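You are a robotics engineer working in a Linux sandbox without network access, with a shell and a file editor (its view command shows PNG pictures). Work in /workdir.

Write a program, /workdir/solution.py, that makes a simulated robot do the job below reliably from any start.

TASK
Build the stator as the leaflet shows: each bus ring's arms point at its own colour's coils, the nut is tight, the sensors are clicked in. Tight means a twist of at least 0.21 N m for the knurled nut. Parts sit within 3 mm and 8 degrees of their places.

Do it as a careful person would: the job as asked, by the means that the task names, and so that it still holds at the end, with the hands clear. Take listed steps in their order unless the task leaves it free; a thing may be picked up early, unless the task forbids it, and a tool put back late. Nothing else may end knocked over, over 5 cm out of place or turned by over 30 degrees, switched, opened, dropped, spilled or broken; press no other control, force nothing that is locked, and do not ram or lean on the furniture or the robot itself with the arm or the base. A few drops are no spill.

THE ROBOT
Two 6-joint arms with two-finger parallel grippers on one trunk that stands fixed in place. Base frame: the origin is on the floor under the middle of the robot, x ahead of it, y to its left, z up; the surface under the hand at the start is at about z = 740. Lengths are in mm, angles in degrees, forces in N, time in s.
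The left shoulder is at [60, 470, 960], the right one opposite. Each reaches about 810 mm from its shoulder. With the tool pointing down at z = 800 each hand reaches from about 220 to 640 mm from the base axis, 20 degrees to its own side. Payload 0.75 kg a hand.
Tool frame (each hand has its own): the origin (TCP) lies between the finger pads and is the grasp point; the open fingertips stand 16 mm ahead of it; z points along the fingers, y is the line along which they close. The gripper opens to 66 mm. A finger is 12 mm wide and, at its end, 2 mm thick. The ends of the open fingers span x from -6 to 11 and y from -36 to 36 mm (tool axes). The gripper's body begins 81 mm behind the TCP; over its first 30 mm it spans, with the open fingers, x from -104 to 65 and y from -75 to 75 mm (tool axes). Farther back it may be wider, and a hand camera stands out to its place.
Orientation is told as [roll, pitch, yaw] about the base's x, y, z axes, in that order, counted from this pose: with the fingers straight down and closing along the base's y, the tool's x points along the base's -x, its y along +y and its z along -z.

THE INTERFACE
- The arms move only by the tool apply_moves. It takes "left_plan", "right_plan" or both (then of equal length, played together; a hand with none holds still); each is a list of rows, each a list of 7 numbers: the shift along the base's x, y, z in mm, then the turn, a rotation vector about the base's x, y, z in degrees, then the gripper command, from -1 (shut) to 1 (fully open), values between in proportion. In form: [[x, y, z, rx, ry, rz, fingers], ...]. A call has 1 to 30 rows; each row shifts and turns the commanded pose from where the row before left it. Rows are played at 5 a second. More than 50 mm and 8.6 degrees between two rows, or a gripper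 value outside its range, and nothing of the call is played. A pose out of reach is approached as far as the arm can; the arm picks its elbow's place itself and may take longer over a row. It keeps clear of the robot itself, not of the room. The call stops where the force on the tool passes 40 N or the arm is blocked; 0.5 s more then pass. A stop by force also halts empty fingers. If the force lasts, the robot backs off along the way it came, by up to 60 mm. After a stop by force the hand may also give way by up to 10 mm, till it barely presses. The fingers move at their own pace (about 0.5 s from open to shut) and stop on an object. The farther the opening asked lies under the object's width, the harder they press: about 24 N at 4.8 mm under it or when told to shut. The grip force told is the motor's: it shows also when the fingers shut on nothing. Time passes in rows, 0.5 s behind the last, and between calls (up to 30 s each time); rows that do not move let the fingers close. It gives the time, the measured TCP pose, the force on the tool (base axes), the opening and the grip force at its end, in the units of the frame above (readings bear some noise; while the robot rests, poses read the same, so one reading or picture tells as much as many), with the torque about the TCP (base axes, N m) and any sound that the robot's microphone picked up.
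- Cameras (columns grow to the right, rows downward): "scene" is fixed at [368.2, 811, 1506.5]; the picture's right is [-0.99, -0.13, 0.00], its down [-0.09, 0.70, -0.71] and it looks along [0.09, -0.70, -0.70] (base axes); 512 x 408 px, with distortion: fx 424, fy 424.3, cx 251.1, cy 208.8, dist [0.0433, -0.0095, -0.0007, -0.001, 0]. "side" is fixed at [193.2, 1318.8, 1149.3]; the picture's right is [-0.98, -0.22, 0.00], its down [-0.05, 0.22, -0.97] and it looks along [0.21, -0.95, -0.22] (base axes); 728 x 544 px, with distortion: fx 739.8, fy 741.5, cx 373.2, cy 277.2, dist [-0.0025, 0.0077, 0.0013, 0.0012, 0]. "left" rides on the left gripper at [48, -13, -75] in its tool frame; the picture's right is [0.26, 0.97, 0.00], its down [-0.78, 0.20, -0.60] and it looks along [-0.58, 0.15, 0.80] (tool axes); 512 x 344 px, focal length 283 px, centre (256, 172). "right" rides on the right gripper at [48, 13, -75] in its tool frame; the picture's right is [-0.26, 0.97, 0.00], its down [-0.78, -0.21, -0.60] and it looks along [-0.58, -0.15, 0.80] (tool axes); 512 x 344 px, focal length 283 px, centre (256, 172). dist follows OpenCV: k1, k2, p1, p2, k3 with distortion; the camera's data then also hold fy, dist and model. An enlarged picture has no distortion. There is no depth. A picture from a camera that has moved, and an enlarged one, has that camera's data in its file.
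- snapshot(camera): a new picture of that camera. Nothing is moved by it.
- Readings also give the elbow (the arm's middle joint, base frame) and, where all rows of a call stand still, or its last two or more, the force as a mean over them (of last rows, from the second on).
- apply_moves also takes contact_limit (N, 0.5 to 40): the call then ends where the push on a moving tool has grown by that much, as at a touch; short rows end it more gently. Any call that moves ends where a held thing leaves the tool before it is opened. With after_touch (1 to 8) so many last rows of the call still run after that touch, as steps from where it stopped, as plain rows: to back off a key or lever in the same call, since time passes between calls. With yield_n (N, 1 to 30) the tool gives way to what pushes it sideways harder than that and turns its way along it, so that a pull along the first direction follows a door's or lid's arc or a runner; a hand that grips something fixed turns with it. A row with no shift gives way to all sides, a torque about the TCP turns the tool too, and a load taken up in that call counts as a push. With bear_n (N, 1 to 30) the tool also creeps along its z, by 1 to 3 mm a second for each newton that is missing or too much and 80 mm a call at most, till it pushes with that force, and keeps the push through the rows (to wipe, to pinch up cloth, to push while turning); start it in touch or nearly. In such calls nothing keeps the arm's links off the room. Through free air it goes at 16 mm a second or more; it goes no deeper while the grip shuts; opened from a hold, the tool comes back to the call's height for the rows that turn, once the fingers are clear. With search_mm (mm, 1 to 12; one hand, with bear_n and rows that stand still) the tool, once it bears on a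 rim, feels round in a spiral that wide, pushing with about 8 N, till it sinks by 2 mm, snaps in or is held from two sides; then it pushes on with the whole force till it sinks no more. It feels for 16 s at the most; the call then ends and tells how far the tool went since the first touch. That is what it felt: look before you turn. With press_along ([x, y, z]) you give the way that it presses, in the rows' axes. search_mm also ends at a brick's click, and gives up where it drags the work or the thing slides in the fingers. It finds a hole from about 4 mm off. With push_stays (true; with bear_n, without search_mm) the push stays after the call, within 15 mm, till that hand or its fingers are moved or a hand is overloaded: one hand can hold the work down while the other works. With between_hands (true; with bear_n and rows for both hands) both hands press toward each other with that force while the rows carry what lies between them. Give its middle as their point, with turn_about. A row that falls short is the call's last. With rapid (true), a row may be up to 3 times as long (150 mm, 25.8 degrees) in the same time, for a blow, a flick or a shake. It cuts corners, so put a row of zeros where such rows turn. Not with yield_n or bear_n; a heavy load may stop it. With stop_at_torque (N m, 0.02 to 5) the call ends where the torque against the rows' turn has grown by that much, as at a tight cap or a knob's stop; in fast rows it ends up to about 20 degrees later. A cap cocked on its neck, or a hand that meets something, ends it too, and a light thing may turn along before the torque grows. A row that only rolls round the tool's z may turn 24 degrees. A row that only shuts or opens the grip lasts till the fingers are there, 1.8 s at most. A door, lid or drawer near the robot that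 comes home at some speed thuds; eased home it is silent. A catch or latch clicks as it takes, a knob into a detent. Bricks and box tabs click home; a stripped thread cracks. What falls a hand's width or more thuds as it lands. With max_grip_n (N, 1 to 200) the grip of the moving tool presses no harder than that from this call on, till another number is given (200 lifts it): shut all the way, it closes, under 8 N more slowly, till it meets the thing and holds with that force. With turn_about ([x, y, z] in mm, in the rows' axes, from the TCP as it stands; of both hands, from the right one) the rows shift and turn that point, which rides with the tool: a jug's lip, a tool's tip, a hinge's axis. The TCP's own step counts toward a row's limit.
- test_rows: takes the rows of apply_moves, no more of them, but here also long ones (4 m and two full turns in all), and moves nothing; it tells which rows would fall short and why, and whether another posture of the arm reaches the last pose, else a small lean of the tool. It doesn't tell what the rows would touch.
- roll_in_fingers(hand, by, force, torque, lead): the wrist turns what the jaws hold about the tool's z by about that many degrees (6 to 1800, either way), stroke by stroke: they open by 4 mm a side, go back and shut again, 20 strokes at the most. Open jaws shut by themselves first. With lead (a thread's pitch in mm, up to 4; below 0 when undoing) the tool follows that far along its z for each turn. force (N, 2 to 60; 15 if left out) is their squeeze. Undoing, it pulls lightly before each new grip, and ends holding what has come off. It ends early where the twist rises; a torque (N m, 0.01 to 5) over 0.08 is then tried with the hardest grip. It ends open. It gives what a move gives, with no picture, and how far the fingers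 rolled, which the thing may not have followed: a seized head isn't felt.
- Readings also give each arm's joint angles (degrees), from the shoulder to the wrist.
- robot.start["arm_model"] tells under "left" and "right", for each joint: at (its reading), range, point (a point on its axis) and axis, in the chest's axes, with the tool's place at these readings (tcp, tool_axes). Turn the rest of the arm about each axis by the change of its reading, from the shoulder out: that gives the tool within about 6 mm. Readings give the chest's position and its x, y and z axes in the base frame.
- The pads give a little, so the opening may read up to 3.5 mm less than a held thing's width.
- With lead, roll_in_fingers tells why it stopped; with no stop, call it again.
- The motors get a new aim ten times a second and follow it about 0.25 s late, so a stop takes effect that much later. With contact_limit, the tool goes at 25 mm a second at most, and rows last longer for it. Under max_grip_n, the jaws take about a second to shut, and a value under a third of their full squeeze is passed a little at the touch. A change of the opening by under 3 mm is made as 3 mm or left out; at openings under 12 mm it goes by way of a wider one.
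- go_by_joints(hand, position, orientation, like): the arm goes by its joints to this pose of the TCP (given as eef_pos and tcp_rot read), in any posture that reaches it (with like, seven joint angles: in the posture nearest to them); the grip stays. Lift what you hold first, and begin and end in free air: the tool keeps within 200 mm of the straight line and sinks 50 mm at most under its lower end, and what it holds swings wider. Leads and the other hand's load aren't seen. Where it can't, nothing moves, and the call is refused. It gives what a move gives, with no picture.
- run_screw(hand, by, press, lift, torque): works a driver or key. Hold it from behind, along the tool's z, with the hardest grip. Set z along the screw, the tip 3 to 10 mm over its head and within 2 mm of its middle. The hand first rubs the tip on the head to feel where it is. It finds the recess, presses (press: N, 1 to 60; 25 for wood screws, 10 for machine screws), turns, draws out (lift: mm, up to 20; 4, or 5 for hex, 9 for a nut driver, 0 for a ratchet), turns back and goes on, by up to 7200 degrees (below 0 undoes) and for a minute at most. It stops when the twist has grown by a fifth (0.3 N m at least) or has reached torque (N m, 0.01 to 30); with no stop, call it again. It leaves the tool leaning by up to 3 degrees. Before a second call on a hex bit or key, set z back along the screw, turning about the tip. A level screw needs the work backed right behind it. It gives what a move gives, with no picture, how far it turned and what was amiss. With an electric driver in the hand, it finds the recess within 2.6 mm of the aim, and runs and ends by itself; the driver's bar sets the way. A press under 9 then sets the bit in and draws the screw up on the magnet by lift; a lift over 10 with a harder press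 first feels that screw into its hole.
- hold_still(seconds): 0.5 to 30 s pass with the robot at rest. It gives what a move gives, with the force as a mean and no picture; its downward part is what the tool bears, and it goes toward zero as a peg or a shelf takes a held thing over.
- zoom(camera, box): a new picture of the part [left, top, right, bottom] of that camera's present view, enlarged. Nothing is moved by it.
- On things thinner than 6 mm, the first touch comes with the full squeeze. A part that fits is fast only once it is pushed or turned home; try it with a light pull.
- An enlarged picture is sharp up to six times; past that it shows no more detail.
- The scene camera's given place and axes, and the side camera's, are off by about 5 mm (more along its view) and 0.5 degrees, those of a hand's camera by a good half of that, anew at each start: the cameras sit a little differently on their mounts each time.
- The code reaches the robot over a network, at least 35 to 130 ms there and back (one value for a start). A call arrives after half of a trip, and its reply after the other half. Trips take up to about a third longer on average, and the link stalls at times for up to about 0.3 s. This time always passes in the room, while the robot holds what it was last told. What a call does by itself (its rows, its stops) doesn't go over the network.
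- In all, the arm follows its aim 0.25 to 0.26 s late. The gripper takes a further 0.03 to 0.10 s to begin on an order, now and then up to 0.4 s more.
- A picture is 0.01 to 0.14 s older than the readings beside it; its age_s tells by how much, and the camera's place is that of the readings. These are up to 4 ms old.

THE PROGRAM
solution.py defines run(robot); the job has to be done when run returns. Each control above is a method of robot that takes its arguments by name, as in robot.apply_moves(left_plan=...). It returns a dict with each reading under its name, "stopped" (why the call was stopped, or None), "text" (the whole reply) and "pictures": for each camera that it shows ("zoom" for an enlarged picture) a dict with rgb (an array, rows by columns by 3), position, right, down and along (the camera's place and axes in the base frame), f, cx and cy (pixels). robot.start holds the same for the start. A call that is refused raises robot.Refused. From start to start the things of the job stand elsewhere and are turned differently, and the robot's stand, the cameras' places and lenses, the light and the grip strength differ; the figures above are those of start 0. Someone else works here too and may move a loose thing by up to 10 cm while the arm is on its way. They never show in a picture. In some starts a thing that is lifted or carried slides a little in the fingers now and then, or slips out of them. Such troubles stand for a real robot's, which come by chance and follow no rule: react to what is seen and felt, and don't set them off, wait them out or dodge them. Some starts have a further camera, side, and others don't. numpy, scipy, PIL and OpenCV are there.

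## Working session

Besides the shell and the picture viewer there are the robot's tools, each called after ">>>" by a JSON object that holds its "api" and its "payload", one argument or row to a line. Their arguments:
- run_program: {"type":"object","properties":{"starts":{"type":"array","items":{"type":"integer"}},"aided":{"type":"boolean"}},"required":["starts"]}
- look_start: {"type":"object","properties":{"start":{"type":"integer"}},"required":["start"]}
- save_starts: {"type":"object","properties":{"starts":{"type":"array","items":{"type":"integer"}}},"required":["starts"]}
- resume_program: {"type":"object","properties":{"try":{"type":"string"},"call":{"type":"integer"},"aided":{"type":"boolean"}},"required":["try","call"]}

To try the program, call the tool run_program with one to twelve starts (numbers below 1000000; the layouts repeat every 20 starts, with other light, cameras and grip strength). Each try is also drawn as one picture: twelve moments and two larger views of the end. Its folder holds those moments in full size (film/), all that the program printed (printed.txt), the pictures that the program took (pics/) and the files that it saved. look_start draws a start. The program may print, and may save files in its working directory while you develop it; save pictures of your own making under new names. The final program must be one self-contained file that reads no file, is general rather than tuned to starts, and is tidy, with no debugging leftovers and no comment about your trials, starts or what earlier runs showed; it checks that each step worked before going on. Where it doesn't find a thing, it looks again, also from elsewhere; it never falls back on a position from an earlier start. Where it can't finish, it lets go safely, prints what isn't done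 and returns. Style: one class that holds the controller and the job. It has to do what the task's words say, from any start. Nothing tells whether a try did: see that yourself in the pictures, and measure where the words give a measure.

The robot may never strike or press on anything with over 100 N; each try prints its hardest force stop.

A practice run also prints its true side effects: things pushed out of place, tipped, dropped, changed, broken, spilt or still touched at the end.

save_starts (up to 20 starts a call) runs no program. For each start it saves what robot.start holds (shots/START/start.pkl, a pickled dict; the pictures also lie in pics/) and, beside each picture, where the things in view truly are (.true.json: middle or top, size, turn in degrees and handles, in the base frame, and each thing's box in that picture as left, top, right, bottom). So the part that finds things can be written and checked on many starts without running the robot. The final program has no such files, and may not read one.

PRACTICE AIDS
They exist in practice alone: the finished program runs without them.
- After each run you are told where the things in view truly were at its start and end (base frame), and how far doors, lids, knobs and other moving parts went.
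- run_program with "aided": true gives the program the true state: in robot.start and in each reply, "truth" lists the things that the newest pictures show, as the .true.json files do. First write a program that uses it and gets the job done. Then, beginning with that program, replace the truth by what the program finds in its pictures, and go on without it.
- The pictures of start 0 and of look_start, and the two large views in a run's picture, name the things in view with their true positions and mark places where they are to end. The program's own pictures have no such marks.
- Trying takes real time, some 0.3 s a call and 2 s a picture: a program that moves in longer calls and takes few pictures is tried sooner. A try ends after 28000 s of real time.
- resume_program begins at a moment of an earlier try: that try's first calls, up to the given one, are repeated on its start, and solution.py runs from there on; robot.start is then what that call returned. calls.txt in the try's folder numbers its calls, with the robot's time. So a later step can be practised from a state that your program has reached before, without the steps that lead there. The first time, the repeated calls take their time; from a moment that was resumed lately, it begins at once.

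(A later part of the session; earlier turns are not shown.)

```bash
cd /workdir; ls; ls dev tmp runs; wc -l dev/*.py; cat build.py
```

```text
build.py
dev
pics
runs
shots
solution.py
start0
tmp
dev:
arm.py
base0.py
cls_job.py
cls_move.py
cls_plan.py
cls_see.py
ctl0.py
devmain.py
exp1.py
exp2.py
exp3.py
exp4.py
exp5.py
kin.py
models.py
partsp.py
pfit.py
plan.py
see.py
statorp.py
util.py
vis.py

runs:
002_start0
003_start0
004_start15
005_start1
006_start1
007_start12
008_start1
008_start10
008_start15
009_start1
010_start0
010_start1
010_start2
010_start3
010_start4
010_start5
010_start6
010_start7
010_start8
010_start9
011_start1
012_start1
013_start1

tmp:
a1.py
a2.py
a3.py
a4.py
a5.py
a6.py
b1.py
c1.py
c2.py
cal1.pkl
cal10.pkl
cal15.pkl
d1.py
d2.py
d3.py
lay.py
leaf.png
leaf.py
m0.png
m1.png
mont.py
mt.py
o.txt
o0.txt
o1.txt
o10.txt
o15.txt
o2.txt
o3.txt
o4.txt
o5.txt
o6.txt
o7.txt
o8.txt
o9.txt
parts.png
sol_012.py
sp.pkl
t1.py
t2.py
t3.py
t4.py
t5.py
t6.py
t7.py
t8.py
t9.py
top.py
v.png
v0.png
v1.png
v10.png
v15.png
v2.png
v4.png
v5.png
v7.png
v8.png
    52 dev/arm.py
    40 dev/base0.py
   221 dev/cls_job.py
    99 dev/cls_move.py
   122 dev/cls_plan.py
   390 dev/cls_see.py
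    82 dev/ctl0.py
    68 dev/devmain.py
    41 dev/exp1.py
    29 dev/exp2.py
    19 dev/exp3.py
    17 dev/exp4.py
    18 dev/exp5.py
    23 dev/kin.py
    92 dev/models.py
    24 dev/partsp.py
    36 dev/pfit.py
   104 dev/plan.py
    58 dev/see.py
    20 dev/statorp.py
    23 dev/util.py
   293 dev/vis.py
  1871 total
import sys,re
final='--final' in sys.argv
files=[a for a in sys.argv[1:] if not a.startswith('--')] or 'vis models arm see plan cls_see cls_move cls_plan cls_job'.split()+(['main'] if final else ['devmain'])
out=''
for f in files:
    lines=[l for l in open('dev/'+f+'.py').read().split('\n') if not l.rstrip().endswith('# dev') and not (final and l.rstrip().endswith('# log'))]
    text='\n'.join(lines).strip('\n')
    out+=('' if not out else '\n\n' if text.startswith('    ') else '\n\n\n')+text
open('tmp/built.py' if '--tmp' in sys.argv else 'solution.py','w').write(out+'\n')
```

```bash
cd /workdir; cat dev/vis.py dev/models.py dev/arm.py
```

```text
from itertools import product
from types import SimpleNamespace

import cv2
import numpy as np
from scipy.spatial.transform import Rotation

Trouble = RuntimeError
PAINTS = ("other", "mat", "red", "yellow", "blue", "copper", "pale", "dark")
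SLIDE_LIMIT = 80


def rot(vector):
    return cv2.Rodrigues(np.radians(np.asarray(vector, float)))[0]


def rotvec(matrix):
    return np.degrees(Rotation.from_matrix(matrix[:3, :3]).as_rotvec())


def pose(position=(0, 0, 0), turn=(0, 0, 0)):
    """A 4 x 4 pose from a position and a rotation vector or matrix."""
    result = np.eye(4)
    result[:3, :3] = turn if np.ndim(turn) == 2 else rot(turn)
    result[:3, 3] = position
    return result


def flat(x, y, z, yaw=0.0):
    return pose((x, y, z), (0, 0, yaw))


def inv(frame):
    return pose(-frame[:3, :3].T @ frame[:3, 3], frame[:3, :3].T)


def carry(frame, points):
    return np.asarray(points, float) @ frame[:3, :3].T + frame[:3, 3]


def unit(vectors):
    vectors = np.asarray(vectors, float)
    return vectors / np.maximum(np.linalg.norm(vectors, axis=-1, keepdims=True), 1e-12)


def wrap(angle, period=360.0):
    return (angle + period / 2) % period - period / 2


def yaw_of(frame):
    return float(np.degrees(np.arctan2(frame[1, 0], frame[0, 0])))


def ngon(radius, sides=36, phase=0.0):
    angles = np.radians(phase + np.arange(sides) * 360.0 / sides)
    return radius * np.c_[np.cos(angles), np.sin(angles)]


def rect(x0, x1, y0, y1):
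    return np.array([[x0, y0], [x1, y0], [x1, y1], [x0, y1]], float)


def inset(polygon, by):
    """A convex, counter-clockwise polygon with every side moved inward."""
    along = unit(np.roll(polygon, -1, 0) - polygon)
    inward = np.c_[-along[:, 1], along[:, 0]]
    before = np.roll(inward, 1, 0)
    return polygon + by * (inward + before) / (1 + (inward * before).sum(1, keepdims=True))


def loft(*rings, skip=(), solid=True):
    """A convex body through (polygon, height) rings, as (edges, [planes]).

    An edge is a row of: start, end, both face normals, and whether it shows only as an outline.
    """
    points = [np.c_[polygon, np.full(len(polygon), float(z))] for polygon, z in rings]
    count = len(points[0])
    up = np.tile([0.0, 0.0, 1.0], (count, 1))
    sides = [unit(np.cross(np.roll(a, -1, 0) - a, b - a)) for a, b in zip(points, points[1:])]
    faces = [-up] + sides + [up]
    edges = [np.c_[ring, np.roll(ring, -1, 0), faces[i], faces[i + 1], np.zeros(count)]
             for i, ring in enumerate(points) if i not in skip]
    edges += [np.c_[a, b, side, np.roll(side, 1, 0), np.full(count, count > 8)]
              for a, b, side in zip(points, points[1:], sides) if b[0, 2] - a[0, 2] > 4.4]
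    stride = max(count // 12, 1)
    planes = [np.c_[side, (side * ring).sum(1)][::stride] for side, ring in zip(sides, points)]
    if stride > 1:
        planes = [plane - [0, 0, 0, 0.035] * plane for plane in planes]
    planes += [[[0, 0, -1, -rings[0][1]], [0, 0, 1, rings[-1][1]]]]
    return np.vstack(edges), [np.vstack(planes)] if solid else []


def rim(polygon, z, closed=True):
    """The edge of a hole or of a mark in a top face."""
    ring = np.c_[polygon, np.full(len(polygon), float(z))]
    up = np.tile([0.0, 0.0, 1.0], (len(ring), 1))
    edges = np.c_[ring, np.roll(ring, -1, 0), up, up, np.zeros(len(ring))]
    return edges if closed else edges[:-1], []


def moved(frame, shape):
    edges, solids = shape
    turn = frame[:3, :3]
    edges = np.c_[carry(frame, edges[:, 0:3]), carry(frame, edges[:, 3:6]),
                  edges[:, 6:9] @ turn.T, edges[:, 9:12] @ turn.T, edges[:, 12]]
    return edges, [np.c_[s[:, :3] @ turn.T, s[:, 3] + s[:, :3] @ turn.T @ frame[:3, 3]] for s in solids]


def join(*shapes):
    return np.vstack([edges for edges, _ in shapes]), [s for _, solids in shapes for s in solids]


def hidden(points, eye, solids):
    """Which points have one of the convex solids between them and the eye."""
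    result = np.zeros(len(points), bool)
    rays = eye - points
    start = points + 0.6 * unit(rays)
    for planes in solids:
        gap = planes[:, 3] - 0.1 - start @ planes[:, :3].T
        rate = rays @ planes[:, :3].T
        at = gap / np.where(np.abs(rate) < 1e-9, 1e-9, rate)
        enter = np.where(rate <= -1e-9, at, 0).max(1)
        leave = np.where(rate > -1e-9, at, 1).min(1)
        result |= np.maximum(enter, 0) < np.minimum(leave, 1)
    return result


def make_view(picture):
    """A picture without distortion, with its lens and its camera's pose as read."""
    f, cx, cy = picture["f"], picture["cx"], picture["cy"]
    rgb = picture["rgb"]
    if np.any(picture.get("dist", 0)):
        lens = np.array([[f, 0, cx], [0, picture.get("fy", f), cy], [0, 0, 1]])
        rgb = cv2.undistort(rgb, lens, np.asarray(picture["dist"], float), None,
                            np.array([[f, 0, cx], [0, f, cy], [0, 0, 1]]))
    axes = Rotation.from_matrix(np.array([picture[k] for k in ("right", "down", "along")]).T).as_matrix()
    return {"rgb": rgb, "image": cv2.GaussianBlur(rgb.astype(np.float32), (0, 0), 0.6), "f": f,
            "centre": np.array([cx, cy]) - 0.5, "pose": pose(picture["position"], axes),
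            "free": np.ones(rgb.shape[:2], np.uint8)}


def project(view, points):
    points = np.asarray(points, float)
    return view["centre"] + view["f"] * points[..., :2] / np.maximum(points[..., 2:], 1.0)


def lookup(image, pixels):
    pixels = pixels.astype(np.float32)
    if pixels.ndim == 2:
        return lookup(image, pixels[:, None])[:, 0]
    return cv2.remap(image, pixels[..., 0], pixels[..., 1], cv2.INTER_LINEAR, borderMode=cv2.BORDER_REPLICATE)


def is_free(view, pixels):
    height, width = view["free"].shape
    u, v = np.round(pixels[..., 0]).astype(int), np.round(pixels[..., 1]).astype(int)
    inside = (u > 1) & (v > 1) & (u < width - 2) & (v < height - 2)
    return inside & (view["free"][v.clip(0, height - 1), u.clip(0, width - 1)] > 0)


def edge_points(view, shape, frame, blockers=(), spacing=4.0):
    """Visible points on a shape's edges and their directions, in the shape's frame."""
    edges, solids = shape
    eye = inv(frame)[:3, 3]
    sight = unit(eye - edges[:, :3])
    first, second = (sight * edges[:, 6:9]).sum(1), (sight * edges[:, 9:12]).sum(1)
    edges = edges[np.where(edges[:, 12] > 0, first * second < 0, np.maximum(first, second) > 0.03)]
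    ends = [project(view, carry(frame, edges[:, k:k + 3])) for k in (0, 3)]
    counts = np.clip(np.round(np.linalg.norm(ends[1] - ends[0], axis=1) / spacing), 1, 60).astype(int)
    which = np.repeat(np.arange(len(edges)), counts)
    share = (np.arange(len(which)) - np.repeat(np.cumsum(counts) - counts, counts) + 0.5) / counts[which]
    run = (edges[:, 3:6] - edges[:, :3])[which]
    points = edges[which, :3] + run * share[:, None]
    seen = carry(frame, points)
    keep = is_free(view, project(view, seen)) & (seen[:, 2] > 15)
    keep[keep] = ~hidden(points[keep], eye, solids) & ~hidden(seen[keep], np.zeros(3), blockers)
    return points[keep], unit(run[keep])


def edge_normals(view, frame, points, along):
    pixels = project(view, carry(frame, points))
    tangent = unit(project(view, carry(frame, points + 0.1 * along)) - pixels)
    return pixels, np.c_[-tangent[:, 1], tangent[:, 0]]


def edge_peaks(view, pixels, normals, reach):
    """Along each normal: where the picture's edges lie, and how clear they are (0 to 1)."""
    steps = np.arange(-reach - 2, reach + 3, dtype=float)
    line = pixels[:, None] + steps[None, :, None] * normals[:, None]
    tangent = np.c_[-normals[:, 1], normals[:, 0]][:, None]
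    colours = sum(lookup(view["image"], line + k * tangent) for k in (-1.2, 0, 1.2)) / 3
    slope = np.linalg.norm(colours[:, 2:] - colours[:, :-2], axis=2)
    left, middle, right = slope[:, :-2], slope[:, 1:-1], slope[:, 2:]
    peak = (middle >= left) & (middle > right) & is_free(view, line[:, 2:-2])
    places = steps[2:-2] + np.where(peak, 0.5 * (left - right) / np.minimum(left - 2 * middle + right, -1e-6), 0)
    return places, peak * middle ** 2 / (middle ** 2 + 14.0 ** 2)


def pixel_rates(view, frame, points, normals):
    """How far edge points move along their normals per mm and per degree of the shape's own motion."""
    seen = carry(frame, points)
    scale = view["f"] / seen[:, 2:]
    pull = np.c_[normals, -(normals * seen[:, :2]).sum(1, keepdims=True) / seen[:, 2:]] * scale @ frame[:3, :3]
    return np.c_[pull, np.radians(np.cross(points, pull))]


def offset(start, end):
    """The shift and the turn, in start's own axes, that lead from one pose to another."""
    step = inv(start) @ end
    return np.r_[step[:3, 3], rotvec(step)]


def fit_edges(view, shape, frame, spread, blockers=(), widths=(4, 3, 2, 1.4, 1, 0.7, 0.7), anchor=None):
    """Refines a shape's pose in the camera frame. spread is the prior's covariance about anchor."""
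    anchor = frame if anchor is None else anchor
    prior = np.linalg.inv(spread if np.ndim(spread) == 2 else np.diag(np.square(spread, dtype=float)))
    result = {"pose": frame, "match": 0.0, "count": 0, "info": np.zeros((6, 6))}
    for index, width in enumerate(widths):
        if index % 3 == 0:
            points, along = edge_points(view, shape, frame, blockers)
            if len(points) < 8:
                return result
        pixels, normals = edge_normals(view, frame, points, along)
        places, clear = edge_peaks(view, pixels, normals, int(np.ceil(3 * width)))
        rates = pixel_rates(view, frame, points, normals)
        step, away = np.zeros(6), offset(anchor, frame)
        for _ in range(3):
            votes = clear * np.exp(-0.5 * ((places - (rates @ step)[:, None]) / width) ** 2)
            total = votes.sum(1)
            target = (votes * places).sum(1) / (total + 1e-9)
            weight = total / (total + 0.25) / max(width, 1.0) ** 2
            info = rates.T @ (rates * weight[:, None])
            step = np.linalg.solve(info + prior, rates.T @ (weight * target) - prior @ away)
        frame = frame @ pose(step[:3], step[3:])
    return {"pose": frame, "match": float(votes.max(1).mean()), "count": len(points), "info": info}


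def edge_layers(image, free):
    """Two pictures that tell how clear the edges are and which way they run."""
    du, dv = (cv2.Sobel(image, cv2.CV_32F, *k, scale=0.25) for k in ((1, 0), (0, 1)))
    uu, vv, uv = (du * du).sum(2), (dv * dv).sum(2), (du * dv).sum(2)
    damp = free / (uu + vv + 20.0 ** 2)
    return [cv2.GaussianBlur(k * damp, (0, 0), 1.2) for k in (uu - vv, 2 * uv)]


def slide_search(view, shape, frame, reach, blockers=()):
    """The score and the pose, turned about the camera by up to reach pixels, at which edges meet best."""
    points, along = edge_points(view, shape, frame, blockers, spacing=3.0)
    if len(points) < 8:
        return 0.0, frame
    pixels, normals = edge_normals(view, frame, points, along)
    if "layers" not in view:
        view["layers"] = [np.pad(layer, SLIDE_LIMIT) for layer in edge_layers(view["image"], view["free"])]
    reach = int(np.clip(reach, 1, SLIDE_LIMIT))
    weights = (normals[:, 0] ** 2 - normals[:, 1] ** 2, 2 * normals[:, 0] * normals[:, 1])
    cells = np.round(pixels).astype(int) + SLIDE_LIMIT
    low, high = cells.min(0), cells.max(0) + 1
    score = 0
    for layer, weight in zip(view["layers"], weights):
        pattern = np.zeros((high - low)[::-1], np.float32)
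        np.add.at(pattern, tuple((cells - low)[:, ::-1].T), weight)
        window = layer[low[1] - reach:high[1] + reach, low[0] - reach:high[0] + reach]
        score = score + cv2.matchTemplate(window, pattern, cv2.TM_CCORR)
    _, best, _, peak = cv2.minMaxLoc(score)
    middle = np.median(pixels, 0) - view["centre"]
    before, after = unit(np.r_[middle, view["f"]]), unit(np.r_[middle + peak - reach, view["f"]])
    return best / (len(points) + 10), pose(turn=np.degrees(np.cross(before, after))) @ frame


def silhouette(view, points, margin=0.0):
    """The mask of the convex hull of these camera-frame points, grown by margin pixels."""
    mask = np.zeros(view["free"].shape, np.uint8)
    hull = cv2.convexHull(np.round(8 * project(view, points).clip(-3000, 3000)).astype(np.int32))
    cv2.fillConvexPoly(mask, hull, 1, shift=3)
    if margin:
        cv2.polylines(mask, [hull], True, 1, int(2 * margin), shift=3)
    return mask > 0


def paint(view, mat):
    """Sorts the pixels by colour, taking the bench mat's colour as neutral."""
    ratio = np.log((cv2.GaussianBlur(view["image"], (0, 0), 0.8) + 4) / (mat + 4))
    red, blue, light = ratio[..., 0] - ratio[..., 1], ratio[..., 2] - ratio[..., 1], ratio.max(2)
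    tests = {"blue": (blue > 0.25) & (red < 0.05), "red": (red > 0.4) & (blue > -0.4 * red),
             "yellow": (blue < -0.3) & (red < -0.55 * blue), "copper": red > 0.28, "dark": light < -0.42,
             "mat": (np.abs(red) < 0.06) & (np.abs(blue) < 0.07) & (light < 0.32), "pale": light > 0.2}
    return np.select(list(tests.values()), [PAINTS.index(name) for name in tests], PAINTS.index("other"))


def on_level(view, camera, pixels, height):
    """Where the rays through these pixels come down to a height."""
    rays = np.concatenate([(pixels - view["centre"]) / view["f"], np.ones_like(pixels[..., :1])], -1) @ camera[:3, :3].T
    return camera[:3, 3] + rays * (height - camera[2, 3]) / np.minimum(rays[..., 2:], -1e-3)
from vis import *  # dev

TABLE = 740.0
DOWN = np.diag([-1.0, 1.0, -1.0])
COIL_RADIUS, DISC_TOP, TOOTH_TOP, BOSS_TOP, HEX_TOP, STUD_TOP = 63.5, 12.0, 40.0, 41.2, 67.7, 96.0
SOCKET_RADIUS, SOCKET_PITCH, SOCKET_TOP, SOCKET_FLOOR = 112.0, 40.0, 22.2, 8.0
POCKET_FLOOR = 3.0


def trapezoid(x0, x1, half0, half1):
    return np.array([[x0, -half0], [x1, -half1], [x1, half1], [x0, half0]], float)


def prism(polygon, z0, z1, **options):
    return loft((polygon, z0), (polygon, z1), **options)


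def stator_shape():
    """The back iron, standing on z = 0, with its sensor tab along +x."""
    tooth, post = trapezoid(48.6, 78.35, 6.0, 14.0), ngon(11.55, 6, 30)
    tooth = loft((tooth, DISC_TOP), (tooth, 37.0), (inset(tooth, 1.45), TOOTH_TOP))
    tab = prism(rect(72, 127.8, -59.8, 59.8), 0, 11.0)
    parts = [moved(flat(0, 0, 0, 15 + 30 * k), tooth) for k in range(12)]
    parts += [loft((ngon(92, 72), 2), (ngon(92, 72), 10.1), (ngon(90, 72), DISC_TOP)),
              loft((ngon(15.9), DISC_TOP), (ngon(15.9), 39.0), (ngon(14), BOSS_TOP)),
              loft((post, BOSS_TOP), (post, 64.5), (inset(post, 1.4), HEX_TOP)),
              loft((ngon(3.95, 24), HEX_TOP), (ngon(3.95, 24), STUD_TOP - 1), (ngon(3, 24), STUD_TOP), skip=(0, 1)),
              (tab[0][np.maximum(tab[0][:, 0], tab[0][:, 3]) > 100], tab[1])]
    socket = join(prism(rect(-8.3, 8.3, -10.3, 10.3), 11.5, SOCKET_TOP), rim(rect(-6.3, 6.3, -8.3, 8.3), SOCKET_TOP))
    return join(*parts, *[moved(flat(SOCKET_RADIUS, k * SOCKET_PITCH, 0), socket) for k in (-1, 0, 1)])


def ring_shape():
    arm = join(prism(rect(25, 50, -6, 6), 3.25, 5.7), rim(ngon(2.3, 12) + [44, 0], 5.7))
    return join(prism(ngon(26, 48), 0, 9), rim(ngon(11.85, 6, 30), 9), arm, moved(flat(0, 0, 0, 180), arm))


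def holder_shape():
    pockets = [rim(rect(k - 7.7, k + 7.7, -5.7, 5.7), 13.5) for k in (-36, 0, 36)]
    screws = [rim(ngon(3.7, 16) + [x, y], 4) for x in (-57, 57) for y in (-10, 10)]
    return join(prism(rect(-50, 50, -17, 17), 3, 13.5, skip=(0,)), prism(rect(-64, 64, -17, 17), 0, 3),
                *pockets, *screws)


COIL_OUTLINE, COIL_HOLE = trapezoid(-21, 21, 10.7, 22), trapezoid(-15.4, 15.4, 6.3, 14.55)
SHAPES = {
    "stator": stator_shape(),
    "coil": join(prism(COIL_OUTLINE, 22, 24), prism(COIL_OUTLINE, 0, 2), rim(COIL_HOLE, 24),
                 prism(inset(COIL_OUTLINE, 1), 2, 22, skip=(0, 1))),
    "ring": ring_shape(),
    "washer": join(prism(ngon(24, 48), 0, 8.1), rim(ngon(4.5, 24), 8.1)),
    "nut": join(prism(ngon(16.05, 48), 5, 14), prism(ngon(10), 0, 5, skip=(1,)), rim(ngon(4.5, 24), 14)),
    "sensor": join(prism(rect(-5, 5, -7, 7), 0, 22), prism(rect(-5.7, 5.7, -7.9, 7.9), 22, 33.9),
                   rim(ngon(2.9, 16), 33.9)),
    "holder": holder_shape(),
}

UPRIGHT = np.eye(4)
RESTS = {
    "coil": [UPRIGHT],
    "nut": [UPRIGHT],
    "sensor": [UPRIGHT, pose((0, 0, 5.6), (0, 88, 0)) @ pose((0, 0, -17)),
               pose((0, 0, 7.7), rot((0, 87.7, 0)) @ rot((0, 0, 90))) @ pose((0, 0, -17))],
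}
CORNERS = {kind: np.unique(edges[:, :3].round(1), axis=0) for kind, (edges, _) in SHAPES.items()}
CORES = dict(CORNERS, ring=CORNERS["ring"][np.hypot(*CORNERS["ring"][:, :2].T) < 27])
PERIODS = {"stator": 360, "coil": 360, "ring": 180, "washer": 15, "nut": 15, "sensor": 180, "holder": 180}
LOOKS = {"coil": (("red", "yellow", "blue"), 150, 2600), "ring": (("red", "yellow", "blue"), 700, 3200),
         "washer": (("pale",), 600, 2800), "nut": (("yellow", "pale"), 250, 1500),
         "sensor": (("dark",), 110, 1500), "holder": (("dark",), 1500, 8500)}

TIP = pose((2.9, 0, 17.8))


def finger_outline(opening):
    """The edges of both fingertips that stand against the background, about the middle between the tips."""
    rows = []
    for side in (-1, 1):
        inner = side * (opening / 2 + 0.4)
        near, far = np.array([5.2, inner, 0]), np.array([-5.2, inner, 0])
        outer = near + [0, side * 0.45, 0]
        rows += [np.r_[near, far], np.r_[far, far + [-2.9, 0, -20]],
                 np.r_[outer + [0.4, side * 0.8, -2], outer + [4.3, side * 7.8, -20]]]
    return np.c_[rows, np.tile([1.0, 0, 0, 1, 0, 0, 0], (6, 1))], []


def finger_hulls(opening):
    """Corner points of convex pieces that cover both fingers."""
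    blade = [[5.2, 0, 0], [-5.2, 0, 0], [5.2, 0.9, 0], [-5.2, 0.9, 0],
             [17.2, 0, -55], [-13.4, 0, -55], [17.2, 22.4, -55], [-13.4, 22.4, -55], [-16, 0, -75], [-16, 22, -75]]
    root = [[x, y, z] for x, z in ((15, -55), (22.5, -62), (24, -70), (10, -80), (-14, -78)) for y in (2, 27)]
    return [(np.array(piece) + [0, opening / 2, 0]) * [1, side, 1] for piece in (blade, root) for side in (-1, 1)]
from models import *  # dev

HANDS = ("left", "right")
JOINT_AXES = np.eye(3)[[2, 1, 1, 2, 1, 2]]
JOINT_LOW, JOINT_HIGH = np.array([-120, -60, 18, -110, 12, -170]), np.array([120, 79, 150, 110, 122, 170])


def arm_geometry(model, chest):
    """The shoulder's place, and the length of the link behind each joint."""
    points = np.array([model["point"][k] for k in (1, 3, 5)] + [model["tcp"]])
    upper, fore, hand = np.linalg.norm(np.diff(points, axis=0), axis=1)
    return points[0] + chest, (0, upper, fore, 0, 0, hand)


def joint_frames(arm, joints):
    """The pose of each joint, then that of the tool."""
    frame, frames = pose(arm[0]), []
    for axis, angle, length in zip(JOINT_AXES, joints, arm[1]):
        frames.append(frame @ pose(turn=axis * angle))
        frame = frames[-1] @ pose((0, 0, length))
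    return frames + [frame]


def forward(arm, joints):
    return joint_frames(arm, joints)[-1]


def inverse(arm, tool):
    """The elbow-up joint angles for tool poses; out of reach, those of the stretched arm."""
    _, upper, fore, _, _, hand = arm[1]
    x, y, z = np.moveaxis(tool[..., :3, 3] - hand * tool[..., :3, 2] - arm[0], -1, 0)
    elbow = np.arccos(np.clip((x * x + y * y + z * z - upper ** 2 - fore ** 2) / (2 * upper * fore), -1, 1))
    shoulder = np.arctan2(np.hypot(x, y), z) - np.arctan2(fore * np.sin(elbow), upper + fore * np.cos(elbow))
    base, lean = np.arctan2(y, x), shoulder + elbow
    ahead, left, up = np.moveaxis(tool[..., :3, :3], (-2, -1), (0, 1))
    out, side = np.cos(base) * ahead + np.sin(base) * left, np.cos(base) * left - np.sin(base) * ahead
    across, along = np.cos(lean) * out - np.sin(lean) * up, np.sin(lean) * out + np.cos(lean) * up
    wrist = [np.arctan2(side[2], across[2]), np.arccos(np.clip(along[2], -1, 1)), np.arctan2(along[1], -along[0])]
    return np.degrees(np.stack([base, shoulder, elbow, *wrist], -1))


def limit_margins(joints):
    return np.minimum(joints - JOINT_LOW, JOINT_HIGH - joints)


def tool_pose(position, yaw, pitch=0.0):
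    """Fingers down at this yaw; a positive pitch leans them away from the camera's side."""
    return pose(position, rot((0, 0, yaw)) @ rot((0, -pitch, 0)) @ DOWN)


def row_between(start, end):
    return np.r_[end[:3, 3] - start[:3, 3], rotvec(end[:3, :3] @ start[:3, :3].T)]
```

```bash
cd /workdir; cat dev/see.py dev/plan.py
```

```text
from arm import *  # dev

CELL, MAP_CORNER, MAP_SIZE = 2.0, np.array([100.0, -760.0]), (420, 800)
MAP_POINTS = np.stack(np.meshgrid(*[np.arange(n) for n in MAP_SIZE], indexing="ij"), -1) * CELL + MAP_CORNER
ERROR_SPREAD = np.r_[[1.3] * 6, 2.5, 2.5, 3, 0.4, 0.4, 0.01, 0.3, 0.3, 1, 0.4, 0.4, 0.4]
SLACK_SPREAD = np.array([0.05, 0.05, 0.08, 0.15, 0.15, 0.15])
SHAPE_SPREAD = np.array([0.15, 0.15, 0.25, 0.1, 0.1, 0.1])


def cells(points):
    """The map cells under these points, as an index."""
    index = np.round((np.asarray(points)[..., :2] - MAP_CORNER) / CELL).astype(int)
    return index[..., 0].clip(0, MAP_SIZE[0] - 1), index[..., 1].clip(0, MAP_SIZE[1] - 1)


def from_above(view, camera, image, height):
    """A picture laid onto the map at a height, and where the view really shows the map."""
    seen = carry(inv(camera), np.dstack([MAP_POINTS, np.full(MAP_SIZE, height)]))
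    pixels = project(view, seen).clip(-9, 2000)
    steep = np.linalg.norm(seen, axis=2) < 2.2 * (camera[2, 3] - height)
    return lookup(image, pixels), is_free(view, pixels) & (seen[..., 2] > 15) & steep


def disc_centres(view, camera, radius, height, count=2):
    """The likeliest middles of a level circle."""
    image, shown = from_above(view, camera, view["image"], height)
    layers = edge_layers(image, cv2.erode(shown.astype(np.uint8), np.ones((3, 3))))
    half = int(radius / CELL) + 2
    v, u = np.mgrid[-half:half + 1, -half:half + 1]
    ring, angle = np.abs(np.hypot(u, v) - radius / CELL) < 1, np.arctan2(v, u)
    score = sum(cv2.filter2D(layer, -1, (ring * wave(2 * angle)).astype(np.float32) / ring.sum())
                for layer, wave in zip(layers, (np.cos, np.sin)))
    peaks = np.argwhere((score >= cv2.dilate(score, np.ones((15, 15)))) & (score > 0.1))
    return [MAP_POINTS[tuple(peak)] for peak in sorted(peaks, key=lambda peak: -score[tuple(peak)])[:count]]


def paint_shares(view, mask):
    counts = np.bincount(view["paint"][mask & (view["free"] > 0)], minlength=len(PAINTS))
    return dict(zip(PAINTS, counts / max(counts.sum(), 1)))


def appearance(view, kind, frame):
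    """How much of a shape's place is in sight, the colours in it, those just beside it and those round it."""
    points = carry(frame, CORES[kind])
    if points[:, 2].min() < 15:
        return 0.0, None, None, None
    scale = view["f"] / frame[2, 3]
    inside, beside, around = (silhouette(view, points, margin) for margin in (0, 1.5 + scale, 2 + 9 * scale))
    area = cv2.contourArea(cv2.convexHull(project(view, points).astype(np.float32)))
    shown = (inside & (view["free"] > 0)).sum() / max(area, 1)
    near = silhouette(view, points, 3 + 2.5 * scale) & ~beside
    return shown, paint_shares(view, inside), paint_shares(view, near), paint_shares(view, around & ~beside)


PLAY = np.array([0.12, 0.85, 0.45, 0.16, 0.22, 0.15])
GOOD_MATCH = {"stator": 0.4, "coil": 0.45, "ring": 0.45, "washer": 0.45, "nut": 0.45, "sensor": 0.38, "holder": 0.35}
FILL = {"coil": 0.3, "ring": 0.65, "washer": 0.7, "nut": 0.6, "sensor": 0.9, "holder": 0.85}
SURE_MATCH = 0.68
from see import *  # dev

PARK = {"left": (330, 520, 980), "right": (330, -520, 980)}
HARD_MARGIN, SOFT_MARGIN = np.array([3, 0.8, 3, 5, 3, 4]), np.array([10, 6, 14, 25, 15, 15])
LOOK_BACK = pose((0, 0, -45))
RADII = {kind: np.hypot(*corners[:, :2].T).max() for kind, corners in CORNERS.items()} | {"sensor": 19.0}
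STATOR_CIRCLES = np.array([[0, 0, 92], [103, -35, 35], [103, 35, 35]])


def coil_seats(*angles):
    return [flat(0, 0, DISC_TOP, angle) @ pose((COIL_RADIUS, 0, 0)) for angle in angles]


STEPS = [("coil", "red", coil_seats(-15, 15, 165, 195)),
         ("coil", "yellow", coil_seats(45, 75, 225, 255)),
         ("coil", "blue", coil_seats(105, 135, 285, 315)),
         ("ring", "red", [flat(0, 0, BOSS_TOP, 0)]),
         ("ring", "yellow", [flat(0, 0, BOSS_TOP + 9, 60)]),
         ("ring", "blue", [flat(0, 0, BOSS_TOP + 18, 120)]),
         ("washer", None, [flat(0, 0, BOSS_TOP + 27)]),
         ("nut", None, [flat(0, 0, BOSS_TOP + 35)]),
         ("sensor", None, [flat(SOCKET_RADIUS, k * SOCKET_PITCH, SOCKET_FLOOR, 0) for k in (-1, 0, 1)])]
ENTRIES = {"coil": TOOTH_TOP, "ring": HEX_TOP, "washer": STUD_TOP, "nut": STUD_TOP, "sensor": SOCKET_TOP}


def headings(*angles):
    return [rot((0, 0, angle))[:, 0] for angle in angles]


# Ways to pinch a part: its point between the pads, the lines to close along, its width, how far
# the tips may pass that point, and how much worse than the best way this is.
PINCHES = {
    "coil": [((0, 0, 12), headings(0), 42, 3, 0.0), ((0, 0, 12), headings(90), 44, 1, 0.6),
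             ((0, 0, 12), [(0, 0, 1)], 24, 6, 0.3)],
    "ring": [((0, 0, 4.5), headings(90), 52, 3, 0.0), ((0, 0, 4.5), headings(48, 69, 111, 132), 52, 3, 0.2)],
    "washer": [((0, 0, 4), headings(*range(0, 180, 30)), 48, 2.5, 0.0)],
    "nut": [((0, 0, 9.5), headings(*range(0, 180, 30)), 32, 5, 0.0)],
    "sensor": [((0, 0, 27), headings(90), 15.8, 4, 0.0), ((0, 0, 27), headings(0), 11.4, 4, 0.1)],
    "stator": [((0, 0, 28), headings(*range(0, 180, 15)), 46, 6, 0.0)],
}


def grasps_of(kind):
    """Fingertip poses in a part's frame that suit one of its rests, with widths and costs."""
    grasps = []
    for rest, (middle, lines, width, depth, cost) in product(RESTS.get(kind, [UPRIGHT]), PINCHES[kind]):
        up, height = rest[2, :3], carry(rest, middle)[2]
        for line, flip, tilt in product(np.array(lines, float), (1, -1), range(-50, 51, 10)):
            if abs(line @ up) < 0.35:
                along = rot(line * tilt) @ unit(line * (line @ up) - up)
                axes = np.c_[np.cross(flip * line, along), flip * line, along]
                beyond = min(depth, (height - 1.5 - 5.2 * abs(axes[:, 0] @ up)) / -(along @ up))
                aside = TIP[0, 3] if kind == "nut" else 0
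                grasps.append(SimpleNamespace(pose=pose(middle, axes) @ pose((aside, 0, beyond)), width=width,
                                              cost=cost, final=along[2] < -0.9999 and cost < 0.3))
    return grasps


GRASPS = {kind: grasps_of(kind) for kind in PINCHES}
BODY = np.array([*product(np.linspace(-107, 62, 9), np.linspace(-75, 75, 7), [-99]),
                 *product([-138, -60, 62], np.linspace(-60, 60, 5), [-129, -170]),
                 *product([35, 62], [-30, 0, 30], [-86]), *product([-45, 45], [-45, 0, 45], [-215])])


def finger_points(opening):
    return np.array([[x, side * (opening / 2 + y), -back]
                     for back in (0, 6, 13, 21, 30, 41, 55, 75) for side in (-1, 1)
                     for x in (-5.2 - 0.15 * back, 0, 5.2 + 0.22 * back) for y in (0, 0.9 + 0.39 * back)])


def grown(image, by):
    size = 2 * int(round(by / CELL)) + 1
    return cv2.dilate(image.astype(np.float32), cv2.getStructuringElement(cv2.MORPH_ELLIPSE, (size, size)))


def raise_heights(heights, kind, place):
    """Enters a thing into a map of heights over the bench."""
    corners = carry(place, CORNERS[kind])
    window = tuple(slice(index.min(), index.max() + 1) for index in cells(corners))
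    for planes in moved(place, SHAPES[kind])[1]:
        rise = np.where(np.abs(planes[:, 2]) < 1e-6, 1e-6, planes[:, 2])
        limits = (planes[:, 3] + 0.5 - MAP_POINTS[window] @ planes[:, :2].T) / rise
        top, bottom = limits[..., rise > 0].min(-1), limits[..., rise < 0].max(-1)
        heights[window] = np.maximum(heights[window], np.where(top > bottom, top - TABLE, 0))


def clearance(heights, tips, points):
    """For each fingertip pose, how far these points of the hand stay above the height map."""
    result = np.empty(len(tips))
    for k in range(0, len(tips), 2000):
        spots = points @ tips[k:k + 2000, :3, :3].transpose(0, 2, 1) + tips[k:k + 2000, None, :3, 3]
        result[k:k + 2000] = (spots[..., 2] - TABLE - heights[cells(spots)]).min(1)
    return result


def raised(frame, by):
    return pose((0, 0, by)) @ frame


def to_segments(points, start, shifts):
    """The distance of each point from each straight way that begins at start."""
    away = points[:, None] - start
    share = ((away * shifts).sum(-1) / np.maximum((shifts ** 2).sum(-1), 1e-9)).clip(0, 1)
    return np.linalg.norm(away - share[..., None] * shifts, axis=-1)
```

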